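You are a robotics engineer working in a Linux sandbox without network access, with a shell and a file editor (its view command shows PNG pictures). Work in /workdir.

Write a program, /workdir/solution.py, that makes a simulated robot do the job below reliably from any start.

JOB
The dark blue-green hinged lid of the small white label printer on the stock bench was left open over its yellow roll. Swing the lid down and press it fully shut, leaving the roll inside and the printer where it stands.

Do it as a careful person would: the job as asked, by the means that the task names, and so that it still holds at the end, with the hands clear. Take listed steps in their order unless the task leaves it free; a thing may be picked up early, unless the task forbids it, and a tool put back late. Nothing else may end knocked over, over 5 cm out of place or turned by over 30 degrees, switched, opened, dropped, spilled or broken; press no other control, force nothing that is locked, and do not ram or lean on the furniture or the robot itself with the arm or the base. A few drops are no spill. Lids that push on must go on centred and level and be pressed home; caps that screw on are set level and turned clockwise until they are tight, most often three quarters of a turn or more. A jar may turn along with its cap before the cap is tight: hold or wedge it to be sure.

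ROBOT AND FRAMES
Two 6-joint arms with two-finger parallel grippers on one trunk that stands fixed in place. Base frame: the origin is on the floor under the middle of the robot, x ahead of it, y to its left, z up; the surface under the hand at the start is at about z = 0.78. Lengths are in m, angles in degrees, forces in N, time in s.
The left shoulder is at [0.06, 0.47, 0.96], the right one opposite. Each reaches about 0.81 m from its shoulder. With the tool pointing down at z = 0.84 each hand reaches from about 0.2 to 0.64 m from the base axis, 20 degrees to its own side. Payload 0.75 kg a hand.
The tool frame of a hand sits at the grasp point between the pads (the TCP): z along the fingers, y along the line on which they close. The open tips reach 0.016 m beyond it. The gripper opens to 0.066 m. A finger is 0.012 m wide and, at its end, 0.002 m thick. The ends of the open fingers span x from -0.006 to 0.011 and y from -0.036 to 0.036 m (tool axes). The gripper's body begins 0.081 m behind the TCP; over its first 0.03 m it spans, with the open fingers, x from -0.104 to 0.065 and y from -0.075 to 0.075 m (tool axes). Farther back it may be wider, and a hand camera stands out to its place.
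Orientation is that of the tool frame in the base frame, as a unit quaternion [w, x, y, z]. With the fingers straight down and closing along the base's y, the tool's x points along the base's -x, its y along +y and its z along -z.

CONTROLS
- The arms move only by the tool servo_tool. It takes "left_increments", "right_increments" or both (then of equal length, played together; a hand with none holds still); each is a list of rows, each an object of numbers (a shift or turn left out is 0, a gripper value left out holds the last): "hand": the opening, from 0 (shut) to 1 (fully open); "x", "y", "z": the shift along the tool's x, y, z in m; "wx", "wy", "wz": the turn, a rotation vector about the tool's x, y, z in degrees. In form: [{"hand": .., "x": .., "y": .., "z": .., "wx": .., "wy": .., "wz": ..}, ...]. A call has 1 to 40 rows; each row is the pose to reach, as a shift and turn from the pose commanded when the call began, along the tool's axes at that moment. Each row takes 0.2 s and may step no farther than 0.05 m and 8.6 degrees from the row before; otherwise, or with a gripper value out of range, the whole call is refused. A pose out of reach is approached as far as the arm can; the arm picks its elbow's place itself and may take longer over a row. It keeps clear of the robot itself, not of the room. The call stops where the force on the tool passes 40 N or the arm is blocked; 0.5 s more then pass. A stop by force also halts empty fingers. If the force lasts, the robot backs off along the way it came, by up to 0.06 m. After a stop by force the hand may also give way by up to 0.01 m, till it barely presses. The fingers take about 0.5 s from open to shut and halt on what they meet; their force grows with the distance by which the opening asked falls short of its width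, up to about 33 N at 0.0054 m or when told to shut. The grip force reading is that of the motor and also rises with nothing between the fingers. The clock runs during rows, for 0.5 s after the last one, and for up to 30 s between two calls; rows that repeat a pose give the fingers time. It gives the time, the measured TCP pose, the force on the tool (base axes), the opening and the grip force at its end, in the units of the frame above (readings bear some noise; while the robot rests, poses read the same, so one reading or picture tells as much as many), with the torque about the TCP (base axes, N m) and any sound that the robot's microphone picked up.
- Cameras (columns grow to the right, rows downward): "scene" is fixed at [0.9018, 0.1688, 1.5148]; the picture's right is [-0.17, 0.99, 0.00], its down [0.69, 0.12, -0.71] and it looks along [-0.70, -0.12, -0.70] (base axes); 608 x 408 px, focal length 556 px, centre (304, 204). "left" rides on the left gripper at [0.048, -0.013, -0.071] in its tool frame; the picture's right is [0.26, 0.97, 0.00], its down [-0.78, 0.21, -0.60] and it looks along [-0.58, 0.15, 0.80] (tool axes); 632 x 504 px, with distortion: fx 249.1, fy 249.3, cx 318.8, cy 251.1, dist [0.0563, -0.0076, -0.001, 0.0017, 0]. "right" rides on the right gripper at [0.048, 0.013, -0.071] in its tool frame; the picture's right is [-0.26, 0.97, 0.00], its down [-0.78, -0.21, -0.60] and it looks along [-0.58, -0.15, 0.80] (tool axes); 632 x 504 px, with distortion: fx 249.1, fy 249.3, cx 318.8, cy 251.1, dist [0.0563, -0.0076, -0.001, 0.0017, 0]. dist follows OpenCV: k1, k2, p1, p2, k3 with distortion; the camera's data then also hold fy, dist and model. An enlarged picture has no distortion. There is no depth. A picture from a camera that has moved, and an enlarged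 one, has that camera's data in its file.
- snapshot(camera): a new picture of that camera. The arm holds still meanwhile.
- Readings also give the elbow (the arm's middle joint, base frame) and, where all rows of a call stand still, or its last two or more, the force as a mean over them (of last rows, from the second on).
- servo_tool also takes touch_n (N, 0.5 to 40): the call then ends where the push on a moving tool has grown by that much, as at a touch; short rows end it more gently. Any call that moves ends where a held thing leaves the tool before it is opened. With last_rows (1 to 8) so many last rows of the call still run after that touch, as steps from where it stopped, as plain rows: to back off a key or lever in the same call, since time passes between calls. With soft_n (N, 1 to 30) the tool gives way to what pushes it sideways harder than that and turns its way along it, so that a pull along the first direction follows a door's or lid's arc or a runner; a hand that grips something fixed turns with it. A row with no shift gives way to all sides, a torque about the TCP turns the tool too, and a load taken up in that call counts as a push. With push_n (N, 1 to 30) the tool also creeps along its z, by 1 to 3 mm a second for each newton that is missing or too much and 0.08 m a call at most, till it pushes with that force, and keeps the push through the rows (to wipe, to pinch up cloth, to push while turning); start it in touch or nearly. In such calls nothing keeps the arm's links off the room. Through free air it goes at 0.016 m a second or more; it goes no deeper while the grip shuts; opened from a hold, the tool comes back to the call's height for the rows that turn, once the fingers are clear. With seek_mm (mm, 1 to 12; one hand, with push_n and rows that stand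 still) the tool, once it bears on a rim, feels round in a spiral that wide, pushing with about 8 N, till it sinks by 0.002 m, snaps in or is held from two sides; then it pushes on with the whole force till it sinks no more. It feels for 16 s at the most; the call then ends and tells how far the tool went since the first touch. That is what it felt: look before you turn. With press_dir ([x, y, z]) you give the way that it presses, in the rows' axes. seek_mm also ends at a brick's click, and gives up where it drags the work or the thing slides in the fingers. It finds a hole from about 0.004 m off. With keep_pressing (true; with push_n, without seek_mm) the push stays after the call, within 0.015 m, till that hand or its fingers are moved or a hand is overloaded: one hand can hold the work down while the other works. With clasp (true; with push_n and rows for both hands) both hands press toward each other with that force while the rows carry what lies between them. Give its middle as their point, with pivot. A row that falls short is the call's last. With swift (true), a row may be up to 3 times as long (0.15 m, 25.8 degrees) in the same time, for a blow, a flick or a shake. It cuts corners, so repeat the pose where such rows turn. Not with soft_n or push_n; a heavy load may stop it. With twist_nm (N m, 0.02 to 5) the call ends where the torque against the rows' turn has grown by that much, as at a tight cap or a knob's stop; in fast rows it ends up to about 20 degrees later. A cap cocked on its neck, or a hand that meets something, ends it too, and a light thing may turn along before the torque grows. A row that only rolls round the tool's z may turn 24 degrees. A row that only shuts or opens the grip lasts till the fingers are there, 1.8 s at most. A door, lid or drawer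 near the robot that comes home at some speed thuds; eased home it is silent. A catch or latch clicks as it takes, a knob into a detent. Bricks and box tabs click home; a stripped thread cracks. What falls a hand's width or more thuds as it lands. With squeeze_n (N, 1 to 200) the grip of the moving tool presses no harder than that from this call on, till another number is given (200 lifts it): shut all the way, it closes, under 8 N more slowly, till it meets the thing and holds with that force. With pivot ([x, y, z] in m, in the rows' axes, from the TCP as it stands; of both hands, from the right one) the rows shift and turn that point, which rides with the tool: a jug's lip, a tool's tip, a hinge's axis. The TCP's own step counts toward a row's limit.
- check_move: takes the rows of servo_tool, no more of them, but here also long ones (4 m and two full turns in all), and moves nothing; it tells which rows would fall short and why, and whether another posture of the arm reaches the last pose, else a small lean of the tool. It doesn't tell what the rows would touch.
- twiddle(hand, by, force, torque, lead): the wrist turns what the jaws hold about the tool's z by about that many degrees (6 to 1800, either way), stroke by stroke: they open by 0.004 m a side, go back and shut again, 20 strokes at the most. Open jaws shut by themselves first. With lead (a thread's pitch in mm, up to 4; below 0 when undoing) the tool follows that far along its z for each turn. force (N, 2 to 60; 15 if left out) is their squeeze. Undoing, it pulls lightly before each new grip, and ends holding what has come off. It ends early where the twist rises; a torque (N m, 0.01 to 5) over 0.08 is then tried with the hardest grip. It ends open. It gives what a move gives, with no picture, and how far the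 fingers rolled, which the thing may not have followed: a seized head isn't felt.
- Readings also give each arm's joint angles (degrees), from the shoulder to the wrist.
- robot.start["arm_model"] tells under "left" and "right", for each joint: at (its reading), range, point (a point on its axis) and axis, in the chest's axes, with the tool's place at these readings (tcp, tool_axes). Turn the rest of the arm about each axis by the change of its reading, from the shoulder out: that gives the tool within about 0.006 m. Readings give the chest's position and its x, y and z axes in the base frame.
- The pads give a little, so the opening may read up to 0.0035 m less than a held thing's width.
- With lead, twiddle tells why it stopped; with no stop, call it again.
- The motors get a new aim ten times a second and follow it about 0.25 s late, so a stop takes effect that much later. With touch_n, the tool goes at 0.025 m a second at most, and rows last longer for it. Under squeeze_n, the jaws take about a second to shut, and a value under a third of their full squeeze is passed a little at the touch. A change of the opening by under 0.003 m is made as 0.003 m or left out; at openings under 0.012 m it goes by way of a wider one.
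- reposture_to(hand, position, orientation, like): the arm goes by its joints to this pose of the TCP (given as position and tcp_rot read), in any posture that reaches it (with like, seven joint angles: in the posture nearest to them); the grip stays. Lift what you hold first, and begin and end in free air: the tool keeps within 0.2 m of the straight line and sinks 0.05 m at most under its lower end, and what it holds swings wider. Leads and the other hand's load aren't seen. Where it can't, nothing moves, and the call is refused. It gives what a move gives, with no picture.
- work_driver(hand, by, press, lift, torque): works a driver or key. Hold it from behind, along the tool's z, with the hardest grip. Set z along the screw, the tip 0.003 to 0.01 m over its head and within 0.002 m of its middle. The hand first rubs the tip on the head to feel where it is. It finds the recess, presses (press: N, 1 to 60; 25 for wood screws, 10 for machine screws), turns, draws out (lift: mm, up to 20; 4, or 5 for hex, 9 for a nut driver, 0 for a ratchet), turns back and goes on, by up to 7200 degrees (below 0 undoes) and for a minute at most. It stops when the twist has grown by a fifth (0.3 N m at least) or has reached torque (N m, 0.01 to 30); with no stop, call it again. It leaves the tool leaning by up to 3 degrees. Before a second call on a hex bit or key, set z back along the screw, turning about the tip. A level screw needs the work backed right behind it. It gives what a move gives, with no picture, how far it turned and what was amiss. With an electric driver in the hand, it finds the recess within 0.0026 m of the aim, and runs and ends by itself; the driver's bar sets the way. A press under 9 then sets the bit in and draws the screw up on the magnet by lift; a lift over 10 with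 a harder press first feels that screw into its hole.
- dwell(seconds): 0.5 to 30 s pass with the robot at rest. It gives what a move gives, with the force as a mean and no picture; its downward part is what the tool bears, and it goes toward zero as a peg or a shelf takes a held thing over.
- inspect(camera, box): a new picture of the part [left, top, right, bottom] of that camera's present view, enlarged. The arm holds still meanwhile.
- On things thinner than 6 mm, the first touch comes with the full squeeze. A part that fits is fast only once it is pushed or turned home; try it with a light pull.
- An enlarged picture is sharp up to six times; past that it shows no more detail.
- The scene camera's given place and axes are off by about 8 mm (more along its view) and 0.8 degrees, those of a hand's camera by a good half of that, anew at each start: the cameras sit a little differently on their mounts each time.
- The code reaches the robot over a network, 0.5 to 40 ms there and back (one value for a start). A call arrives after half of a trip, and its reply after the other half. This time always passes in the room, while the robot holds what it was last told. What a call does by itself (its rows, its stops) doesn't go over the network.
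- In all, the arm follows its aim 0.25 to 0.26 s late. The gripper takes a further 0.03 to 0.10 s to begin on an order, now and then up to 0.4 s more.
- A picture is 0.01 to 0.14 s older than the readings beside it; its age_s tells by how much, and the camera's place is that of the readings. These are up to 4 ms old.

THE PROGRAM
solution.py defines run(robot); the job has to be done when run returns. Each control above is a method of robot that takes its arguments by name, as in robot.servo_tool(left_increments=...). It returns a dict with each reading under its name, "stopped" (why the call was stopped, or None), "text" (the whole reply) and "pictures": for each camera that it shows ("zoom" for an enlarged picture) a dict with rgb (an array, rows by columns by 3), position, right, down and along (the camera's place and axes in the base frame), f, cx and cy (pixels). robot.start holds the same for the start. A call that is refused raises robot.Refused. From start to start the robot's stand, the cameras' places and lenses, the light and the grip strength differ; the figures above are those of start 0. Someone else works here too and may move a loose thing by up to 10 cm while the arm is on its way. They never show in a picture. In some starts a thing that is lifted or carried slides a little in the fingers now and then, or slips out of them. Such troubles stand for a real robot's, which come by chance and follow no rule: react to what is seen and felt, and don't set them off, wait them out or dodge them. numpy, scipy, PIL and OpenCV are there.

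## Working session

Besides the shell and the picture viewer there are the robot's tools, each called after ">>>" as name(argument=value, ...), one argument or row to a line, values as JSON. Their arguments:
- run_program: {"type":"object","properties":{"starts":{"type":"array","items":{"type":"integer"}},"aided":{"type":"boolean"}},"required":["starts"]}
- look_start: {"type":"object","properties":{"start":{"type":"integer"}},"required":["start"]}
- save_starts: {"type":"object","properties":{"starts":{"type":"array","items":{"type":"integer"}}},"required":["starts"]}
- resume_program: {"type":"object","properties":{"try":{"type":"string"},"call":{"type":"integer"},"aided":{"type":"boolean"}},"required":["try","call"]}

Start 0 reads:
time_s: 0.0
left_position: [0.2919, 0.2018, 1.1023]
left_tcp_rot: [-0.003, 0.0, 1.0, 0.004]
left_force: [0.3, 0.4, 0.1]
left_torque: [-0.01, -0.04, 0.0]
left_width: 0.0659
left_finger_force: 0.2
left_joint angles: [49.2, 0.1, 0.0, 81.9, 0.0, 98.8, 49.2]
left_elbow: [0.0989, 0.4249, 1.2599]
right_position: [0.2777, -0.0845, 1.0691]
right_tcp_rot: [-0.004, 0.0, 1.0, -0.006]
right_force: [0.4, -0.2, -0.3]
right_torque: [0.03, 0.0, 0.02]
right_width: 0.0659
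right_finger_force: 0.0
right_joint angles: [60.5, 17.8, 0.0, 64.3, 0.0, 98.7, 60.4]
right_elbow: [0.1329, -0.3409, 1.2271]
chest position: [-0.0001, -0.0001, 0.96]
chest axes: [[1.0, -0.0002, 0.0], [0.0002, 1.0, 0.0], [0.0, 0.0, 1.0]]
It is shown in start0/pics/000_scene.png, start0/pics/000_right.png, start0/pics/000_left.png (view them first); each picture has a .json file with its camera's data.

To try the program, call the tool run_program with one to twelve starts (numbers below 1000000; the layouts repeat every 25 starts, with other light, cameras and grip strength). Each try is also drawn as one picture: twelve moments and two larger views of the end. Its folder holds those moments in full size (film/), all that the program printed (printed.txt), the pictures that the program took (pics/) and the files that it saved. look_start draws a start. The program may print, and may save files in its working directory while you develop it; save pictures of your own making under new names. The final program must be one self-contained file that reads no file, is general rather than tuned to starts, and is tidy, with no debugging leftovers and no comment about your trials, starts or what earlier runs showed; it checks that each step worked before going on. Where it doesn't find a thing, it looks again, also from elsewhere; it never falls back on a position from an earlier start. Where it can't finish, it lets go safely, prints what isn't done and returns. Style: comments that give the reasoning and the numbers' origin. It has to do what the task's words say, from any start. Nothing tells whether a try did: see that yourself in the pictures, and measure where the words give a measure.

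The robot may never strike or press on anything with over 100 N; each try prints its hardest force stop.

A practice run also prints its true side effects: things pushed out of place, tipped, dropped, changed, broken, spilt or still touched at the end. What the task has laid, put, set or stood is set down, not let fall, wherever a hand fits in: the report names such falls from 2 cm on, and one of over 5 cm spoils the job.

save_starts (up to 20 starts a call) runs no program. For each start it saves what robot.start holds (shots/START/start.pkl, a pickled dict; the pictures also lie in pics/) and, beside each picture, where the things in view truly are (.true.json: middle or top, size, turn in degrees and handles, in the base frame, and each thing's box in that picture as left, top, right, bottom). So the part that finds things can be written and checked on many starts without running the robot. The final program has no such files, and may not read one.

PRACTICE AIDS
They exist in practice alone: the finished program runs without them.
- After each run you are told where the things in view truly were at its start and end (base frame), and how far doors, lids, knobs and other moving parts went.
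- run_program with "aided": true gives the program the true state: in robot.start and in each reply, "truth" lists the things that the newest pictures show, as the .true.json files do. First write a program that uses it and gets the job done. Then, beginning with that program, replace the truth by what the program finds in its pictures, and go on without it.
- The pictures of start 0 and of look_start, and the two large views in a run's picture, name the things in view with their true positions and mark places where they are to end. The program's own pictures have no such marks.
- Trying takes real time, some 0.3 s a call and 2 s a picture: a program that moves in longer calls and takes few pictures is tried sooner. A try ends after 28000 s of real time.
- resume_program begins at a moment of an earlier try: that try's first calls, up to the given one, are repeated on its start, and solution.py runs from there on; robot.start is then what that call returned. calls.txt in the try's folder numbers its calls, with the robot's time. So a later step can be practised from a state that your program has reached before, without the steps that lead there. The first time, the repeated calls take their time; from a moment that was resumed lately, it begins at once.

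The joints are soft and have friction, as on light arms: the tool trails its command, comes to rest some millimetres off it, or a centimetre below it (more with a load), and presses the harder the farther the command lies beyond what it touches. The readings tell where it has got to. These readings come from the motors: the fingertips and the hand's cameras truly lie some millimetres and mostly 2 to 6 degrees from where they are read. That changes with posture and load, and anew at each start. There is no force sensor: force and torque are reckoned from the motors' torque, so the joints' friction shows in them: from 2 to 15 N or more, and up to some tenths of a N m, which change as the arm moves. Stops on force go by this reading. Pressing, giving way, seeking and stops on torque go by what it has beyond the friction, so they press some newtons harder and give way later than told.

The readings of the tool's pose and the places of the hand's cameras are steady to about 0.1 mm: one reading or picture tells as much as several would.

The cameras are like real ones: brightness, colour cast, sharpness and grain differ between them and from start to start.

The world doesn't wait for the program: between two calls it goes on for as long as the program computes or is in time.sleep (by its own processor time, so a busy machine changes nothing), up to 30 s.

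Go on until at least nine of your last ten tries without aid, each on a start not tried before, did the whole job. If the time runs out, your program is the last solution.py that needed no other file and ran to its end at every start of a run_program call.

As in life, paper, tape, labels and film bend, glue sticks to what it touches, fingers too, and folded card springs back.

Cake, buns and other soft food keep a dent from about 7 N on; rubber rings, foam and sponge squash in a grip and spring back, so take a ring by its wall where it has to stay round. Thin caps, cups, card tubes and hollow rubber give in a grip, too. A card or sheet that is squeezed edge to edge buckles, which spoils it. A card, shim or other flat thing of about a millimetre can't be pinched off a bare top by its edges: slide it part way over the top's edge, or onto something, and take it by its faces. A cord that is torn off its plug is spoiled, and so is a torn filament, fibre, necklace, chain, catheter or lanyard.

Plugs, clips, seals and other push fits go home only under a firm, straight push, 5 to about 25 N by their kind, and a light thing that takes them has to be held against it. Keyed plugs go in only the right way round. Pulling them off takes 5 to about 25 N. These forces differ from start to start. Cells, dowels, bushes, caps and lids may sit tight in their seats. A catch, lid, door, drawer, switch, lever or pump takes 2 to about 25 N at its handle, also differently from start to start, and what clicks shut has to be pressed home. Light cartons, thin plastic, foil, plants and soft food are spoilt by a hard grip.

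```bash
cd /workdir; ls -laR . | head -50; cat start0/pics/*.json
```

```text
.:
total 16
drwxr-xr-x  4 agent agent 4096 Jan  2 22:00 .
drwxr-xr-x 22 root  root  4096 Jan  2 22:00 ..
drwxr-xr-x  2 agent agent 4096 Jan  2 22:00 pics
drwxr-xr-x  3 agent agent 4096 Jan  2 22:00 start0

./pics:
total 8
drwxr-xr-x 2 agent agent 4096 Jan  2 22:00 .
drwxr-xr-x 4 agent agent 4096 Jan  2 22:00 ..

./start0:
total 12
drwxr-xr-x 3 agent agent 4096 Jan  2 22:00 .
drwxr-xr-x 4 agent agent 4096 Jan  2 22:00 ..
drwxr-xr-x 2 agent agent 4096 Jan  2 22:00 pics

./start0/pics:
total 1200
drwxr-xr-x 2 agent agent   4096 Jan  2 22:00 .
drwxr-xr-x 3 agent agent   4096 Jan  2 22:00 ..
-rw-r--r-- 1 agent agent    275 Jan  1  1970 000_left.json
-rw-r--r-- 1 agent agent 486360 Jan  1  1970 000_left.png
-rw-r--r-- 1 agent agent    279 Jan  1  1970 000_right.json
-rw-r--r-- 1 agent agent 380099 Jan  1  1970 000_right.png
-rw-r--r-- 1 agent agent    197 Jan  1  1970 000_scene.json
-rw-r--r-- 1 agent agent 339180 Jan  1  1970 000_scene.png
{"position": [0.2453, 0.1885, 1.1729], "right": [-0.2568, 0.9664, 0.0121], "down": [0.7793, 0.1996, 0.594], "along": [0.5716, 0.1619, -0.8044], "f": 249.1, "cx": 318.8, "cy": 251.1, "fy": 249.3, "dist": [0.0563, -0.0076, -0.001, 0.0017, 0], "model": "radial", "age_s": 0.085}{"position": [0.2304, -0.0704, 1.1401], "right": [0.2551, 0.9669, -0.0123], "down": [0.7792, -0.1981, 0.5947], "along": [0.5725, -0.1614, -0.8039], "f": 249.1, "cx": 318.8, "cy": 251.1, "fy": 249.3, "dist": [0.0563, -0.0076, -0.001, 0.0017, 0], "model": "radial", "age_s": 0.067}{"position": [0.9018, 0.1688, 1.5148], "right": [-0.1684, 0.9857, 0.0], "down": [0.6902, 0.1179, -0.714], "along": [-0.7038, -0.1202, -0.7002], "f": 556.3, "cx": 304.0, "cy": 204.0, "age_s": 0.064}
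```

View /workdir/start0/pics/000_scene.png

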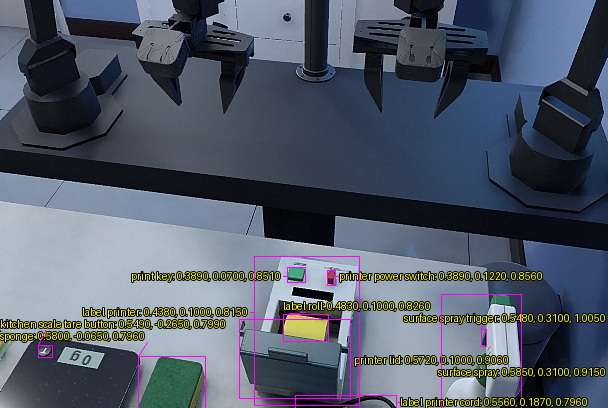

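View /workdir/start0/pics/000_right.png

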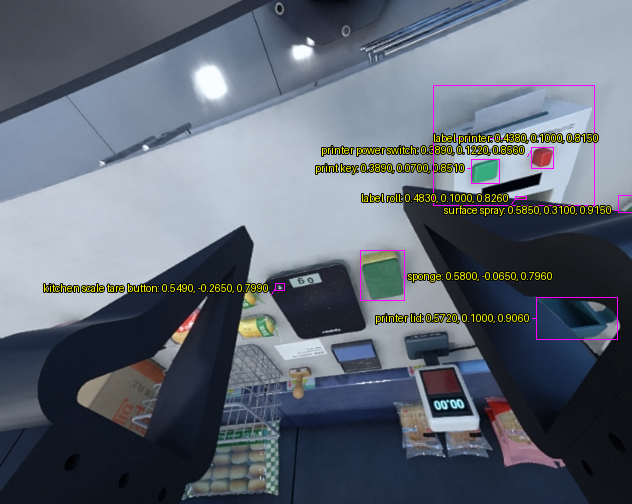

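View /workdir/start0/pics/000_left.png

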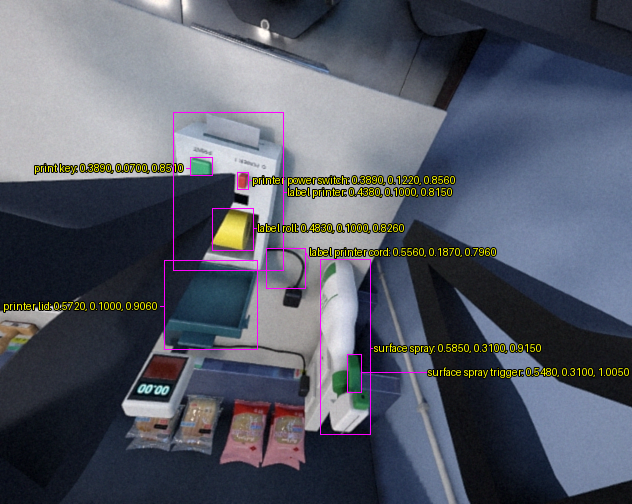

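>>> save_starts(
  starts=[0,1,2,3,4,5,6,7,8,9,10,11,12,13,14,15,16,17,18,19],
)

```text
shots/0: start.pkl, pics/000_scene.true.json, pics/000_right.true.json, pics/000_left.true.json
shots/1: start.pkl, pics/000_scene.true.json, pics/000_right.true.json, pics/000_left.true.json
shots/2: start.pkl, pics/000_scene.true.json, pics/000_right.true.json, pics/000_left.true.json
shots/3: start.pkl, pics/000_scene.true.json, pics/000_right.true.json, pics/000_left.true.json
shots/4: start.pkl, pics/000_scene.true.json, pics/000_right.true.json, pics/000_left.true.json
shots/5: start.pkl, pics/000_scene.true.json, pics/000_right.true.json, pics/000_left.true.json
shots/6: start.pkl, pics/000_scene.true.json, pics/000_right.true.json, pics/000_left.true.json
shots/7: start.pkl, pics/000_scene.true.json, pics/000_right.true.json, pics/000_left.true.json
shots/8: start.pkl, pics/000_scene.true.json, pics/000_right.true.json, pics/000_left.true.json
shots/9: start.pkl, pics/000_scene.true.json, pics/000_right.true.json, pics/000_left.true.json
shots/10: start.pkl, pics/000_scene.true.json, pics/000_right.true.json, pics/000_left.true.json
shots/11: start.pkl, pics/000_scene.true.json, pics/000_right.true.json, pics/000_left.true.json
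shots/12: start.pkl, pics/000_scene.true.json, pics/000_right.true.json, pics/000_left.true.json
shots/13: start.pkl, pics/000_scene.true.json, pics/000_right.true.json, pics/000_left.true.json
shots/14: start.pkl, pics/000_scene.true.json, pics/000_right.true.json, pics/000_left.true.json
shots/15: start.pkl, pics/000_scene.true.json, pics/000_right.true.json, pics/000_left.true.json
shots/16: start.pkl, pics/000_scene.true.json, pics/000_right.true.json, pics/000_left.true.json
shots/17: start.pkl, pics/000_scene.true.json, pics/000_right.true.json, pics/000_left.true.json
shots/18: start.pkl, pics/000_scene.true.json, pics/000_right.true.json, pics/000_left.true.json
shots/19: start.pkl, pics/000_scene.true.json, pics/000_right.true.json, pics/000_left.true.json
```

```bash
cd /workdir; ls shots/0 shots/0/pics; cat shots/0/pics/000_scene.true.json; echo; python3 -c "
import pickle
d=pickle.load(open('shots/0/start.pkl','rb'))
for k,v in d.items():
    if k=='pictures':
        for c,p in v.items(): print(c,{a:(b if a!='rgb' else b.shape) for a,b in p.items()})
    else: print(k,repr(v))
"
```

```text
shots/0:
pics
start.pkl

shots/0/pics:
000_left.json
000_left.png
000_left.true.json
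000_right.json
000_right.png
000_right.true.json
000_scene.json
000_scene.png
000_scene.true.json
{"time_s": 0.0, "things": [{"name": "printer lid", "centre": [0.572, 0.1, 0.906], "handles": [[0.587, 0.1, 0.964]], "moves": "turns", "axis": [0.0, 1.0, 0.0], "pivot": [0.542, 0.1, 0.852], "now": 100.1, "shut_open": [0.0, 105.0], "box": [239, 319, 350, 398]}, {"name": "printer power switch", "centre": [0.389, 0.122, 0.856], "handles": [[0.389, 0.122, 0.859]], "moves": "slides", "axis": [0.0, -1.0, 0.0], "now": 0.014, "shut_open": [0.0, 0.014], "box": [327, 270, 335, 285]}, {"name": "print key", "centre": [0.389, 0.07, 0.851], "handles": [[0.389, 0.07, 0.857]], "moves": "slides", "axis": [0.0, 0.0, -1.0], "now": -0.0, "shut_open": [0.0, 0.004], "box": [287, 267, 305, 282]}, {"name": "surface spray trigger", "centre": [0.548, 0.31, 1.005], "handles": [[0.542, 0.31, 1.0]], "moves": "turns", "axis": [0.0, -1.0, 0.0], "pivot": [0.553, 0.31, 1.028], "now": -0.0, "shut_open": [0.0, 20.0], "box": [481, 329, 486, 346]}, {"name": "label printer", "centre": [0.438, 0.1, 0.815], "size": [0.123, 0.214, 0.07], "yaw": -90.0, "tilt": 0, "foot_top_z": [0.78, 0.85], "box": [254, 256, 359, 405]}, {"name": "label roll", "centre": [0.483, 0.1, 0.826], "size": [0.067, 0.067, 0.057], "yaw": 0.0, "tilt": 90, "foot_top_z": [0.792, 0.859], "box": [283, 314, 328, 341]}, {"name": "surface spray", "centre": [0.585, 0.31, 0.915], "size": [0.111, 0.058, 0.27], "yaw": 0.0, "tilt": 0, "foot_top_z": [0.78, 1.05], "box": [441, 294, 521, 408]}, {"name": "label printer cord", "centre": [0.556, 0.187, 0.796], "corners": [[0.61, 0.23, 0.812], [0.554, 0.234, 0.803], [0.547, 0.1, 0.788], [0.547, 0.1, 0.788]], "top_z": 0.812, "box": [295, 395, 396, 408]}, {"name": "sponge", "centre": [0.58, -0.065, 0.796], "corners":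 [[0.625, -0.095, 0.809], [0.625, -0.035, 0.783], [0.535, -0.035, 0.783], [0.535, -0.095, 0.783]], "top_z": 0.812, "box": [138, 356, 205, 408]}, {"name": "kitchen scale tare button", "centre": [0.549, -0.265, 0.799], "handles": [[0.549, -0.265, 0.801]], "moves": "slides", "axis": [0.0, 0.0, -1.0], "now": -0.0, "shut_open": [0.0, 0.002], "box": [38, 345, 52, 357]}]}
stopped None
text 'time_s: 0.0\nleft_position: [0.2919, 0.2018, 1.1023]\nleft_tcp_rot: [-0.003, 0.0, 1.0, 0.004]\nleft_force: [0.3, 0.4, 0.1]\nleft_torque: [-0.01, -0.04, 0.0]\nleft_width: 0.0659\nleft_finger_force: 0.2\nleft_joint angles: [49.2, 0.1, 0.0, 81.9, 0.0, 98.8, 49.2]\nleft_elbow: [0.0989, 0.4249, 1.2599]\nright_position: [0.2777, -0.0845, 1.0691]\nright_tcp_rot: [-0.004, 0.0, 1.0, -0.006]\nright_force: [0.4, -0.2, -0.3]\nright_torque: [0.03, 0.0, 0.02]\nright_width: 0.0659\nright_finger_force: 0.0\nright_joint angles: [60.5, 17.8, 0.0, 64.3, 0.0, 98.7, 60.4]\nright_elbow: [0.1329, -0.3409, 1.2271]\nchest position: [-0.0001, -0.0001, 0.96]\nchest axes: [[1.0, -0.0002, 0.0], [0.0002, 1.0, 0.0], [0.0, 0.0, 1.0]]'
time_s 0.0
left_position [0.2919, 0.2018, 1.1023]
left_tcp_rot [-0.003, 0.0, 1.0, 0.004]
left_force [0.3, 0.4, 0.1]
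left_torque [-0.01, -0.04, 0.0]
left_width 0.0659
left_finger_force 0.2
left_joint angles [49.2, 0.1, 0.0, 81.9, 0.0, 98.8, 49.2]
left_elbow [0.0989, 0.4249, 1.2599]
right_position [0.2777, -0.0845, 1.0691]
right_tcp_rot [-0.004, 0.0, 1.0, -0.006]
right_force [0.4, -0.2, -0.3]
right_torque [0.03, 0.0, 0.02]
right_width 0.0659
right_finger_force 0.0
right_joint angles [60.5, 17.8, 0.0, 64.3, 0.0, 98.7, 60.4]
right_elbow [0.1329, -0.3409, 1.2271]
chest position [-0.0001, -0.0001, 0.96]
chest axes [[1.0, -0.0002, 0.0], [0.0002, 1.0, 0.0], [0.0, 0.0, 1.0]]
scene {'position': array([0.9018, 0.1688, 1.5148]), 'right': array([-0.1684,  0.9857,  0.    ]), 'down': array([ 0.6902,  0.1179, -0.714 ]), 'along': array([-0.7038, -0.1202, -0.7002]), 'f': 556.3, 'cx': 304.0, 'cy': 204.0, 'age_s': 0.064, 'rgb': (408, 608, 3)}
right {'position': array([ 0.2304, -0.0704,  1.1401]), 'right': array([ 0.2551,  0.9669, -0.0123]), 'down': array([ 0.7792, -0.1981,  0.5947]), 'along': array([ 0.5725, -0.1614, -0.8039]), 'f': 249.1, 'cx': 318.8, 'cy': 251.1, 'fy': 249.3, 'dist': array([ 0.0563, -0.0076, -0.001 ,  0.0017,  0.    ]), 'model': 'radial', 'age_s': 0.067, 'rgb': (504, 632, 3)}
left {'position': array([0.2453, 0.1885, 1.1729]), 'right': array([-0.2568,  0.9664,  0.0121]), 'down': array([0.7793, 0.1996, 0.594 ]), 'along': array([ 0.5716,  0.1619, -0.8044]), 'f': 249.1, 'cx': 318.8, 'cy': 251.1, 'fy': 249.3, 'dist': array([ 0.0563, -0.0076, -0.001 ,  0.0017,  0.    ]), 'model': 'radial', 'age_s': 0.085, 'rgb': (504, 632, 3)}
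arm_model {'left': {'at': [49.16, 0.05, 0.0, 81.87, 0.01, 98.8, 49.16], 'range': [[-175.0, 175.0], [-104.0, 70.0], [0.0, 0.0], [2.0, 178.0], [-175.0, 175.0], [-105.0, 126.0], [-175.0, 175.0]], 'point': [[0.06, 0.47, -0.048], [0.06, 0.47, 0.0], [0.06, 0.47, 0.0], [0.0991, 0.4247, 0.2999], [0.2286, 0.2749, 0.328], [0.2934, 0.2, 0.3421], [0.2925, 0.201, 0.2373]], 'axis': [[0.0, 0.0, -1.0], [0.7565, 0.654, 0.0], [0.0, 0.0, 0.0], [0.7565, 0.654, 0.0], [-0.6475, 0.749, -0.1404], [0.7565, 0.654, -0.0002], [0.0085, -0.0095, 0.9999]], 'slides': [False, False, False, False, False, False, False], 'tcp': [0.2918, 0.2019, 0.1423], 'tool_axes': [[-1.0, -0.0009, 0.0077], [-0.0008, 1.0, 0.0095], [-0.0077, 0.0095, -0.9999]]}, 'right': {'at': [60.54, 17.81, 0.0, 64.3, 0.03, 98.72, 60.45], 'range': [[-175.0, 175.0], [-104.0, 70.0], [0.0, 0.0], [2.0, 178.0], [-175.0, 175.0], [-105.0, 126.0], [-175.0, 175.0]], 'point': [[0.06, -0.47, -0.0481], [0.06, -0.47, 0.0], [0.06, -0.47, 0.0], [0.133, -0.3407, 0.2674], [0.2305, -0.1683, 0.2949], [0.2792, -0.082, 0.3086], [0.2784, -0.0833, 0.2039]], 'axis': [[0.0, 0.0, 1.0], [-0.8707, 0.4919, 0.0], [0.0, 0.0, 0.0], [-0.8707, 0.4919, 0.0], [0.4872, 0.8624, 0.1373], [-0.8707, 0.4918, 0.0005], [-0.0075, -0.0122, -0.9999]], 'slides': [False, False, False, False, False, False, False], 'tcp': [0.2778, -0.0845, 0.1089], 'tool_axes': [[-1.0, -0.0008, 0.0067], [-0.0009, 0.9999, -0.0122], [-0.0067, -0.0122, -0.9999]]}}
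```

>>> save_starts(
  starts=[20,21,22,23,24,25,26,27,28,29,30,31,32,33,34,35,36,37,38,39],
)

```text
shots/20: start.pkl, pics/000_scene.true.json, pics/000_right.true.json, pics/000_left.true.json
shots/21: start.pkl, pics/000_scene.true.json, pics/000_right.true.json, pics/000_left.true.json
shots/22: start.pkl, pics/000_scene.true.json, pics/000_right.true.json, pics/000_left.true.json
shots/23: start.pkl, pics/000_scene.true.json, pics/000_right.true.json, pics/000_left.true.json
shots/24: start.pkl, pics/000_scene.true.json, pics/000_right.true.json, pics/000_left.true.json
shots/25: start.pkl, pics/000_scene.true.json, pics/000_right.true.json, pics/000_left.true.json
shots/26: start.pkl, pics/000_scene.true.json, pics/000_right.true.json, pics/000_left.true.json
shots/27: start.pkl, pics/000_scene.true.json, pics/000_right.true.json, pics/000_left.true.json
shots/28: start.pkl, pics/000_scene.true.json, pics/000_right.true.json, pics/000_left.true.json
shots/29: start.pkl, pics/000_scene.true.json, pics/000_right.true.json, pics/000_left.true.json
shots/30: start.pkl, pics/000_scene.true.json, pics/000_right.true.json, pics/000_left.true.json
shots/31: start.pkl, pics/000_scene.true.json, pics/000_right.true.json, pics/000_left.true.json
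shots/32: start.pkl, pics/000_scene.true.json, pics/000_right.true.json, pics/000_left.true.json
shots/33: start.pkl, pics/000_scene.true.json, pics/000_right.true.json, pics/000_left.true.json
shots/34: start.pkl, pics/000_scene.true.json, pics/000_right.true.json, pics/000_left.true.json
shots/35: start.pkl, pics/000_scene.true.json, pics/000_right.true.json, pics/000_left.true.json
shots/36: start.pkl, pics/000_scene.true.json, pics/000_right.true.json, pics/000_left.true.json
shots/37: start.pkl, pics/000_scene.true.json, pics/000_right.true.json, pics/000_left.true.json
shots/38: start.pkl, pics/000_scene.true.json, pics/000_right.true.json, pics/000_left.true.json
shots/39: start.pkl, pics/000_scene.true.json, pics/000_right.true.json, pics/000_left.true.json
```

```bash
cd /workdir; cat > truth.py <<'E'
import json,glob
def truth(s):
    T={}
    for c in ('scene','left','right'):
        for t in json.load(open(f'shots/{s}/pics/000_{c}.true.json'))['things']:
            T.setdefault(t['name'],t)
    return T
E
python3 -c "
from truth import *
import pickle
for s in range(40):
    T=truth(s); p=T.get('label printer'); l=T.get('printer lid')
    d=pickle.load(open(f'shots/{s}/start.pkl','rb'))
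    print(s,p['centre'],p['size'],p['yaw'],p['foot_top_z'],'| lid',l and (l['pivot'],l['handles'],l['now'],l['shut_open']), d['pictures']['scene']['position'])
    print('     ',[(k,v['centre'],v.get('top_z',v.get('foot_top_z'))) for k,v in T.items() if 'print' not in k and 'label' not in k])
"
python3 -c "
from PIL import Image
for c,(w,h) in dict(scene=(608,408)).items():
  for b in range(0,25,9):
    im=Image.new('RGB',(w*3,h*3))
    for i in range(9):
        im.paste(Image.open(f'shots/{b+i}/pics/000_{c}.png').resize((w,h)),(i%3*w,i//3*h))
    im.save(f'pics/m_{c}_{b}.png')
"
```

```text
0 [0.438, 0.1, 0.815] [0.123, 0.214, 0.07] -90.0 [0.78, 0.85] | lid ([0.542, 0.1, 0.852], [[0.587, 0.1, 0.964]], 100.1, [0.0, 105.0]) [0.9018 0.1688 1.5148]
      [('surface spray trigger', [0.548, 0.31, 1.005], None), ('surface spray', [0.585, 0.31, 0.915], [0.78, 1.05]), ('sponge', [0.58, -0.065, 0.796], 0.812), ('kitchen scale tare button', [0.549, -0.265, 0.799], None)]
1 [0.388, 0.05, 0.815] [0.123, 0.214, 0.07] -90.0 [0.78, 0.85] | lid ([0.492, 0.05, 0.852], [[0.537, 0.05, 0.964]], 100.1, [0.0, 105.0]) [ 0.8616 -0.1711  1.4792]
      [('surface spray trigger', [0.498, 0.26, 1.005], None), ('surface spray', [0.535, 0.26, 0.915], [0.78, 1.05]), ('sponge', [0.53, -0.115, 0.796], 0.812), ('kitchen scale tare button', [0.499, -0.315, 0.799], None)]
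2 [0.438, 0.05, 0.815] [0.123, 0.214, 0.07] -90.0 [0.78, 0.85] | lid ([0.542, 0.05, 0.852], [[0.587, 0.05, 0.964]], 100.1, [0.0, 105.0]) [ 1.1058 -0.0057  1.8135]
      [('surface spray trigger', [0.548, 0.26, 1.005], None), ('surface spray', [0.585, 0.26, 0.915], [0.78, 1.05]), ('sponge', [0.58, -0.115, 0.796], 0.812)]
3 [0.438, 0.1, 0.815] [0.123, 0.214, 0.07] -90.0 [0.78, 0.85] | lid ([0.542, 0.1, 0.852], [[0.587, 0.1, 0.964]], 100.1, [0.0, 105.0]) [ 0.9126 -0.2196  1.4034]
      [('surface spray trigger', [0.548, 0.31, 1.005], None), ('sponge', [0.58, -0.065, 0.796], 0.812), ('surface spray', [0.585, 0.31, 0.915], [0.78, 1.05])]
4 [0.388, 0.05, 0.815] [0.123, 0.214, 0.07] -90.0 [0.78, 0.85] | lid ([0.492, 0.05, 0.852], [[0.537, 0.05, 0.964]], 100.1, [0.0, 105.0]) [0.9052 0.0534 1.4566]
      [('surface spray trigger', [0.498, 0.26, 1.005], None), ('surface spray', [0.535, 0.26, 0.915], [0.78, 1.05]), ('sponge', [0.53, -0.115, 0.796], 0.812), ('kitchen scale tare button', [0.499, -0.315, 0.799], None)]
5 [0.438, 0.05, 0.815] [0.123, 0.214, 0.07] -90.0 [0.78, 0.85] | lid ([0.542, 0.05, 0.852], [[0.587, 0.05, 0.964]], 100.1, [0.0, 105.0]) [0.9171 0.2244 1.4659]
      [('surface spray trigger', [0.548, 0.26, 1.005], None), ('surface spray', [0.585, 0.26, 0.915], [0.78, 1.05]), ('sponge', [0.58, -0.115, 0.796], 0.812)]
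6 [0.438, 0.1, 0.815] [0.123, 0.214, 0.07] -90.0 [0.78, 0.85] | lid ([0.542, 0.1, 0.852], [[0.587, 0.1, 0.964]], 100.1, [0.0, 105.0]) [ 0.9722 -0.095   1.3888]
      [('surface spray trigger', [0.548, 0.31, 1.005], None), ('sponge', [0.58, -0.065, 0.796], 0.812), ('surface spray', [0.585, 0.31, 0.915], [0.78, 1.05]), ('kitchen scale tare button', [0.549, -0.265, 0.799], None)]
7 [0.388, 0.05, 0.815] [0.123, 0.214, 0.07] -90.0 [0.78, 0.85] | lid ([0.492, 0.05, 0.852], [[0.537, 0.05, 0.964]], 100.1, [0.0, 105.0]) [0.849  0.3481 1.4429]
      [('surface spray trigger', [0.498, 0.26, 1.005], None), ('surface spray', [0.535, 0.26, 0.915], [0.78, 1.05]), ('sponge', [0.53, -0.115, 0.796], 0.812), ('kitchen scale tare button', [0.499, -0.315, 0.799], None)]
8 [0.438, 0.05, 0.815] [0.123, 0.214, 0.07] -90.0 [0.78, 0.85] | lid ([0.542, 0.05, 0.852], [[0.587, 0.05, 0.964]], 100.1, [0.0, 105.0]) [ 0.3442 -0.4317  1.5495]
      [('surface spray trigger', [0.548, 0.26, 1.005], None), ('surface spray', [0.585, 0.26, 0.915], [0.78, 1.05]), ('sponge', [0.58, -0.115, 0.796], 0.812)]
9 [0.438, 0.1, 0.815] [0.123, 0.214, 0.07] -90.0 [0.78, 0.85] | lid ([0.542, 0.1, 0.852], [[0.587, 0.1, 0.964]], 100.1, [0.0, 105.0]) [ 0.9656 -0.1238  1.3965]
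      [('surface spray trigger', [0.548, 0.31, 1.005], None), ('surface spray', [0.585, 0.31, 0.915], [0.78, 1.05]), ('sponge', [0.58, -0.065, 0.796], 0.812), ('kitchen scale tare button', [0.549, -0.265, 0.799], None)]
10 [0.388, 0.05, 0.815] [0.123, 0.214, 0.07] -90.0 [0.78, 0.85] | lid ([0.492, 0.05, 0.852], [[0.537, 0.05, 0.964]], 100.1, [0.0, 105.0]) [-0.1445  0.4441  1.4265]
      [('surface spray trigger', [0.498, 0.26, 1.005], None), ('surface spray', [0.535, 0.26, 0.915], [0.78, 1.05]), ('sponge', [0.53, -0.115, 0.796], 0.812), ('kitchen scale tare button', [0.499, -0.315, 0.799], None), ('kitchen scale', [0.585, -0.26, 0.789], [0.78, 0.798])]
11 [0.438, 0.05, 0.815] [0.123, 0.214, 0.07] -90.0 [0.78, 0.85] | lid ([0.542, 0.05, 0.852], [[0.587, 0.05, 0.964]], 100.1, [0.0, 105.0]) [0.956  0.2307 1.4026]
      [('surface spray trigger', [0.548, 0.26, 1.005], None), ('surface spray', [0.585, 0.26, 0.915], [0.78, 1.05]), ('sponge', [0.58, -0.115, 0.796], 0.812), ('kitchen scale tare button', [0.549, -0.315, 0.799], None)]
12 [0.438, 0.1, 0.815] [0.123, 0.214, 0.07] -90.0 [0.78, 0.85] | lid ([0.542, 0.1, 0.852], [[0.587, 0.1, 0.964]], 100.1, [0.0, 105.0]) [0.9637 0.1605 1.4366]
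      [('surface spray trigger', [0.548, 0.31, 1.005], None), ('surface spray', [0.585, 0.31, 0.915], [0.78, 1.05]), ('sponge', [0.58, -0.065, 0.796], 0.812), ('kitchen scale tare button', [0.549, -0.265, 0.799], None)]
13 [0.388, 0.05, 0.815] [0.123, 0.214, 0.07] -90.0 [0.78, 0.85] | lid ([0.492, 0.05, 0.852], [[0.537, 0.05, 0.964]], 100.1, [0.0, 105.0]) [1.047  0.0505 1.824 ]
      [('surface spray trigger', [0.498, 0.26, 1.005], None), ('surface spray', [0.535, 0.26, 0.915], [0.78, 1.05]), ('sponge', [0.53, -0.115, 0.796], 0.812), ('kitchen scale tare button', [0.499, -0.315, 0.799], None), ('top drawer', [0.461, 0.055, 0.671], None)]
14 [0.438, 0.05, 0.815] [0.123, 0.214, 0.07] -90.0 [0.78, 0.85] | lid ([0.542, 0.05, 0.852], [[0.587, 0.05, 0.964]], 100.1, [0.0, 105.0]) [ 0.9385 -0.0131  1.4842]
      [('surface spray trigger', [0.548, 0.26, 1.005], None), ('sponge', [0.58, -0.115, 0.796], 0.812), ('surface spray', [0.585, 0.26, 0.915], [0.78, 1.05]), ('kitchen scale tare button', [0.549, -0.315, 0.799], None)]
15 [0.438, 0.05, 0.815] [0.123, 0.214, 0.07] -90.0 [0.78, 0.85] | lid ([0.542, 0.05, 0.852], [[0.587, 0.05, 0.964]], 100.1, [0.0, 105.0]) [ 0.3091 -0.5281  1.3984]
      [('surface spray trigger', [0.548, 0.26, 1.005], None), ('surface spray', [0.585, 0.26, 0.915], [0.78, 1.05]), ('sponge', [0.58, -0.115, 0.796], 0.812)]
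16 [0.438, 0.05, 0.815] [0.123, 0.214, 0.07] -90.0 [0.78, 0.85] | lid ([0.542, 0.05, 0.852], [[0.587, 0.05, 0.964]], 100.1, [0.0, 105.0]) [ 0.9423 -0.1268  1.4361]
      [('surface spray trigger', [0.548, 0.26, 1.005], None), ('surface spray', [0.585, 0.26, 0.915], [0.78, 1.05]), ('sponge', [0.58, -0.115, 0.796], 0.812)]
17 [0.438, 0.05, 0.815] [0.123, 0.214, 0.07] -90.0 [0.78, 0.85] | lid ([0.542, 0.05, 0.852], [[0.587, 0.05, 0.964]], 100.1, [0.0, 105.0]) [0.9263 0.1072 1.4885]
      [('surface spray trigger', [0.548, 0.26, 1.005], None), ('surface spray', [0.585, 0.26, 0.915], [0.78, 1.05]), ('sponge', [0.58, -0.115, 0.796], 0.812)]
18 [0.438, 0.05, 0.815] [0.123, 0.214, 0.07] -90.0 [0.78, 0.85] | lid ([0.542, 0.05, 0.852], [[0.587, 0.05, 0.964]], 100.1, [0.0, 105.0]) [ 0.1709 -0.4411  1.5018]
      [('surface spray trigger', [0.548, 0.26, 1.005], None), ('surface spray', [0.585, 0.26, 0.915], [0.78, 1.05]), ('sponge', [0.58, -0.115, 0.796], 0.812), ('kitchen scale tare button', [0.549, -0.315, 0.799], None)]
19 [0.438, 0.05, 0.815] [0.123, 0.214, 0.07] -90.0 [0.78, 0.85] | lid ([0.542, 0.05, 0.852], [[0.587, 0.05, 0.964]], 100.1, [0.0, 105.0]) [0.95   0.0733 1.4625]
      [('surface spray trigger', [0.548, 0.26, 1.005], None), ('surface spray', [0.585, 0.26, 0.915], [0.78, 1.05]), ('sponge', [0.58, -0.115, 0.796], 0.812), ('kitchen scale tare button', [0.549, -0.315, 0.799], None)]
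20 [0.438, 0.05, 0.815] [0.123, 0.214, 0.07] -90.0 [0.78, 0.85] | lid ([0.542, 0.05, 0.852], [[0.587, 0.05, 0.964]], 100.1, [0.0, 105.0]) [ 0.2298 -0.4076  1.5497]
      [('surface spray trigger', [0.548, 0.26, 1.005], None), ('surface spray', [0.585, 0.26, 0.915], [0.78, 1.05]), ('sponge', [0.58, -0.115, 0.796], 0.812)]
21 [0.438, 0.05, 0.815] [0.123, 0.214, 0.07] -90.0 [0.78, 0.85] | lid ([0.542, 0.05, 0.852], [[0.587, 0.05, 0.964]], 100.1, [0.0, 105.0]) [0.9249 0.1505 1.4935]
      [('surface spray trigger', [0.548, 0.26, 1.005], None), ('surface spray', [0.585, 0.26, 0.915], [0.78, 1.05]), ('sponge', [0.58, -0.115, 0.796], 0.812)]
22 [0.438, 0.05, 0.815] [0.123, 0.214, 0.07] -90.0 [0.78, 0.85] | lid ([0.542, 0.05, 0.852], [[0.587, 0.05, 0.964]], 100.1, [0.0, 105.0]) [0.9328 0.2102 1.454 ]
      [('surface spray trigger', [0.548, 0.26, 1.005], None), ('surface spray', [0.585, 0.26, 0.915], [0.78, 1.05]), ('sponge', [0.58, -0.115, 0.796], 0.812), ('kitchen scale tare button', [0.549, -0.315, 0.799], None)]
23 [0.438, 0.05, 0.815] [0.123, 0.214, 0.07] -90.0 [0.78, 0.85] | lid ([0.542, 0.05, 0.852], [[0.587, 0.05, 0.964]], 100.1, [0.0, 105.0]) [0.92   0.0058 1.5089]
      [('surface spray trigger', [0.548, 0.26, 1.005], None), ('surface spray', [0.585, 0.26, 0.915], [0.78, 1.05]), ('sponge', [0.58, -0.115, 0.796], 0.812)]
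24 [0.438, 0.05, 0.815] [0.123, 0.214, 0.07] -90.0 [0.78, 0.85] | lid ([0.542, 0.05, 0.852], [[0.587, 0.05, 0.964]], 100.1, [0.0, 105.0]) [0.1614 0.4363 1.5813]
      [('surface spray trigger', [0.548, 0.26, 1.005], None), ('surface spray', [0.585, 0.26, 0.915], [0.78, 1.05]), ('sponge', [0.58, -0.115, 0.796], 0.812)]
25 [0.438, 0.1, 0.815] [0.123, 0.214, 0.07] -90.0 [0.78, 0.85] | lid ([0.542, 0.1, 0.852], [[0.587, 0.1, 0.964]], 100.1, [0.0, 105.0]) [0.9172 0.1295 1.504 ]
      [('surface spray trigger', [0.548, 0.31, 1.005], None), ('surface spray', [0.585, 0.31, 0.915], [0.78, 1.05]), ('sponge', [0.58, -0.065, 0.796], 0.812), ('kitchen scale tare button', [0.549, -0.265, 0.799], None)]
26 [0.388, 0.05, 0.815] [0.123, 0.214, 0.07] -90.0 [0.78, 0.85] | lid ([0.492, 0.05, 0.852], [[0.537, 0.05, 0.964]], 100.1, [0.0, 105.0]) [0.8875 0.2062 1.4484]
      [('surface spray trigger', [0.498, 0.26, 1.005], None), ('surface spray', [0.535, 0.26, 0.915], [0.78, 1.05]), ('sponge', [0.53, -0.115, 0.796], 0.812), ('kitchen scale tare button', [0.499, -0.315, 0.799], None)]
27 [0.438, 0.05, 0.815] [0.123, 0.214, 0.07] -90.0 [0.78, 0.85] | lid ([0.542, 0.05, 0.852], [[0.587, 0.05, 0.964]], 100.1, [0.0, 105.0]) [0.8981 0.1924 1.5083]
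      [('surface spray trigger', [0.548, 0.26, 1.005], None), ('surface spray', [0.585, 0.26, 0.915], [0.78, 1.05]), ('sponge', [0.58, -0.115, 0.796], 0.812)]
28 [0.438, 0.1, 0.815] [0.123, 0.214, 0.07] -90.0 [0.78, 0.85] | lid ([0.542, 0.1, 0.852], [[0.587, 0.1, 0.964]], 100.1, [0.0, 105.0]) [0.9292 0.1342 1.4913]
      [('surface spray trigger', [0.548, 0.31, 1.005], None), ('surface spray', [0.585, 0.31, 0.915], [0.78, 1.05]), ('sponge', [0.58, -0.065, 0.796], 0.812), ('kitchen scale tare button', [0.549, -0.265, 0.799], None)]
29 [0.388, 0.05, 0.815] [0.123, 0.214, 0.07] -90.0 [0.78, 0.85] | lid ([0.492, 0.05, 0.852], [[0.537, 0.05, 0.964]], 100.1, [0.0, 105.0]) [ 0.8809 -0.0853  1.4844]
      [('surface spray trigger', [0.498, 0.26, 1.005], None), ('surface spray', [0.535, 0.26, 0.915], [0.78, 1.05]), ('sponge', [0.53, -0.115, 0.796], 0.812), ('kitchen scale tare button', [0.499, -0.315, 0.799], None)]
30 [0.438, 0.05, 0.815] [0.123, 0.214, 0.07] -90.0 [0.78, 0.85] | lid ([0.542, 0.05, 0.852], [[0.587, 0.05, 0.964]], 100.1, [0.0, 105.0]) [ 0.1576 -0.3752  1.55  ]
      [('surface spray trigger', [0.548, 0.26, 1.005], None), ('surface spray', [0.585, 0.26, 0.915], [0.78, 1.05]), ('sponge', [0.58, -0.115, 0.796], 0.812), ('kitchen scale tare button', [0.549, -0.315, 0.799], None)]
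31 [0.438, 0.1, 0.815] [0.123, 0.214, 0.07] -90.0 [0.78, 0.85] | lid ([0.542, 0.1, 0.852], [[0.587, 0.1, 0.964]], 100.1, [0.0, 105.0]) [ 0.3222 -0.3771  1.5733]
      [('surface spray trigger', [0.548, 0.31, 1.005], None), ('surface spray', [0.585, 0.31, 0.915], [0.78, 1.05]), ('sponge', [0.58, -0.065, 0.796], 0.812), ('kitchen scale tare button', [0.549, -0.265, 0.799], None), ('top drawer', [0.511, 0.105, 0.671], None)]
32 [0.388, 0.05, 0.815] [0.123, 0.214, 0.07] -90.0 [0.78, 0.85] | lid ([0.492, 0.05, 0.852], [[0.537, 0.05, 0.964]], 100.1, [0.0, 105.0]) [0.9275 0.1284 1.4122]
      [('surface spray trigger', [0.498, 0.26, 1.005], None), ('surface spray', [0.535, 0.26, 0.915], [0.78, 1.05]), ('sponge', [0.53, -0.115, 0.796], 0.812), ('kitchen scale tare button', [0.499, -0.315, 0.799], None), ('kitchen scale', [0.585, -0.26, 0.789], [0.78, 0.798])]
33 [0.438, 0.05, 0.815] [0.123, 0.214, 0.07] -90.0 [0.78, 0.85] | lid ([0.542, 0.05, 0.852], [[0.587, 0.05, 0.964]], 100.1, [0.0, 105.0]) [ 0.9192 -0.1744  1.4649]
      [('surface spray trigger', [0.548, 0.26, 1.005], None), ('surface spray', [0.585, 0.26, 0.915], [0.78, 1.05]), ('sponge', [0.58, -0.115, 0.796], 0.812)]
34 [0.438, 0.1, 0.815] [0.123, 0.214, 0.07] -90.0 [0.78, 0.85] | lid ([0.542, 0.1, 0.852], [[0.587, 0.1, 0.964]], 100.1, [0.0, 105.0]) [0.9332 0.1904 1.4707]
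      [('surface spray trigger', [0.548, 0.31, 1.005], None), ('sponge', [0.58, -0.065, 0.796], 0.812), ('surface spray', [0.585, 0.31, 0.915], [0.78, 1.05]), ('kitchen scale tare button', [0.549, -0.265, 0.799], None)]
35 [0.388, 0.05, 0.815] [0.123, 0.214, 0.07] -90.0 [0.78, 0.85] | lid ([0.492, 0.05, 0.852], [[0.537, 0.05, 0.964]], 100.1, [0.0, 105.0]) [ 1.067  -0.0932  1.7907]
      [('surface spray trigger', [0.498, 0.26, 1.005], None), ('surface spray', [0.535, 0.26, 0.915], [0.78, 1.05]), ('sponge', [0.53, -0.115, 0.796], 0.812), ('kitchen scale tare button', [0.499, -0.315, 0.799], None), ('kitchen scale', [0.585, -0.26, 0.789], [0.78, 0.798])]
36 [0.438, 0.05, 0.815] [0.123, 0.214, 0.07] -90.0 [0.78, 0.85] | lid ([0.542, 0.05, 0.852], [[0.587, 0.05, 0.964]], 100.1, [0.0, 105.0]) [ 0.3586 -0.4254  1.5776]
      [('surface spray trigger', [0.548, 0.26, 1.005], None), ('surface spray', [0.585, 0.26, 0.915], [0.78, 1.05]), ('sponge', [0.58, -0.115, 0.796], 0.812), ('kitchen scale tare button', [0.549, -0.315, 0.799], None)]
37 [0.438, 0.1, 0.815] [0.123, 0.214, 0.07] -90.0 [0.78, 0.85] | lid ([0.542, 0.1, 0.852], [[0.587, 0.1, 0.964]], 100.1, [0.0, 105.0]) [0.975  0.0696 1.4251]
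      [('surface spray trigger', [0.548, 0.31, 1.005], None), ('surface spray', [0.585, 0.31, 0.915], [0.78, 1.05]), ('sponge', [0.58, -0.065, 0.796], 0.812), ('kitchen scale tare button', [0.549, -0.265, 0.799], None)]
38 [0.388, 0.05, 0.815] [0.123, 0.214, 0.07] -90.0 [0.78, 0.85] | lid ([0.492, 0.05, 0.852], [[0.537, 0.05, 0.964]], 100.1, [0.0, 105.0]) [ 0.906  -0.0664  1.44  ]
      [('surface spray trigger', [0.498, 0.26, 1.005], None), ('surface spray', [0.535, 0.26, 0.915], [0.78, 1.05]), ('sponge', [0.53, -0.115, 0.796], 0.812), ('top drawer', [0.461, 0.055, 0.671], None), ('kitchen scale', [0.585, -0.26, 0.789], [0.78, 0.798])]
39 [0.438, 0.05, 0.815] [0.123, 0.214, 0.07] -90.0 [0.78, 0.85] | lid ([0.542, 0.05, 0.852], [[0.587, 0.05, 0.964]], 100.1, [0.0, 105.0]) [0.9458 0.2393 1.4231]
      [('surface spray trigger', [0.548, 0.26, 1.005], None), ('surface spray', [0.585, 0.26, 0.915], [0.78, 1.05]), ('sponge', [0.58, -0.115, 0.796], 0.812)]
```

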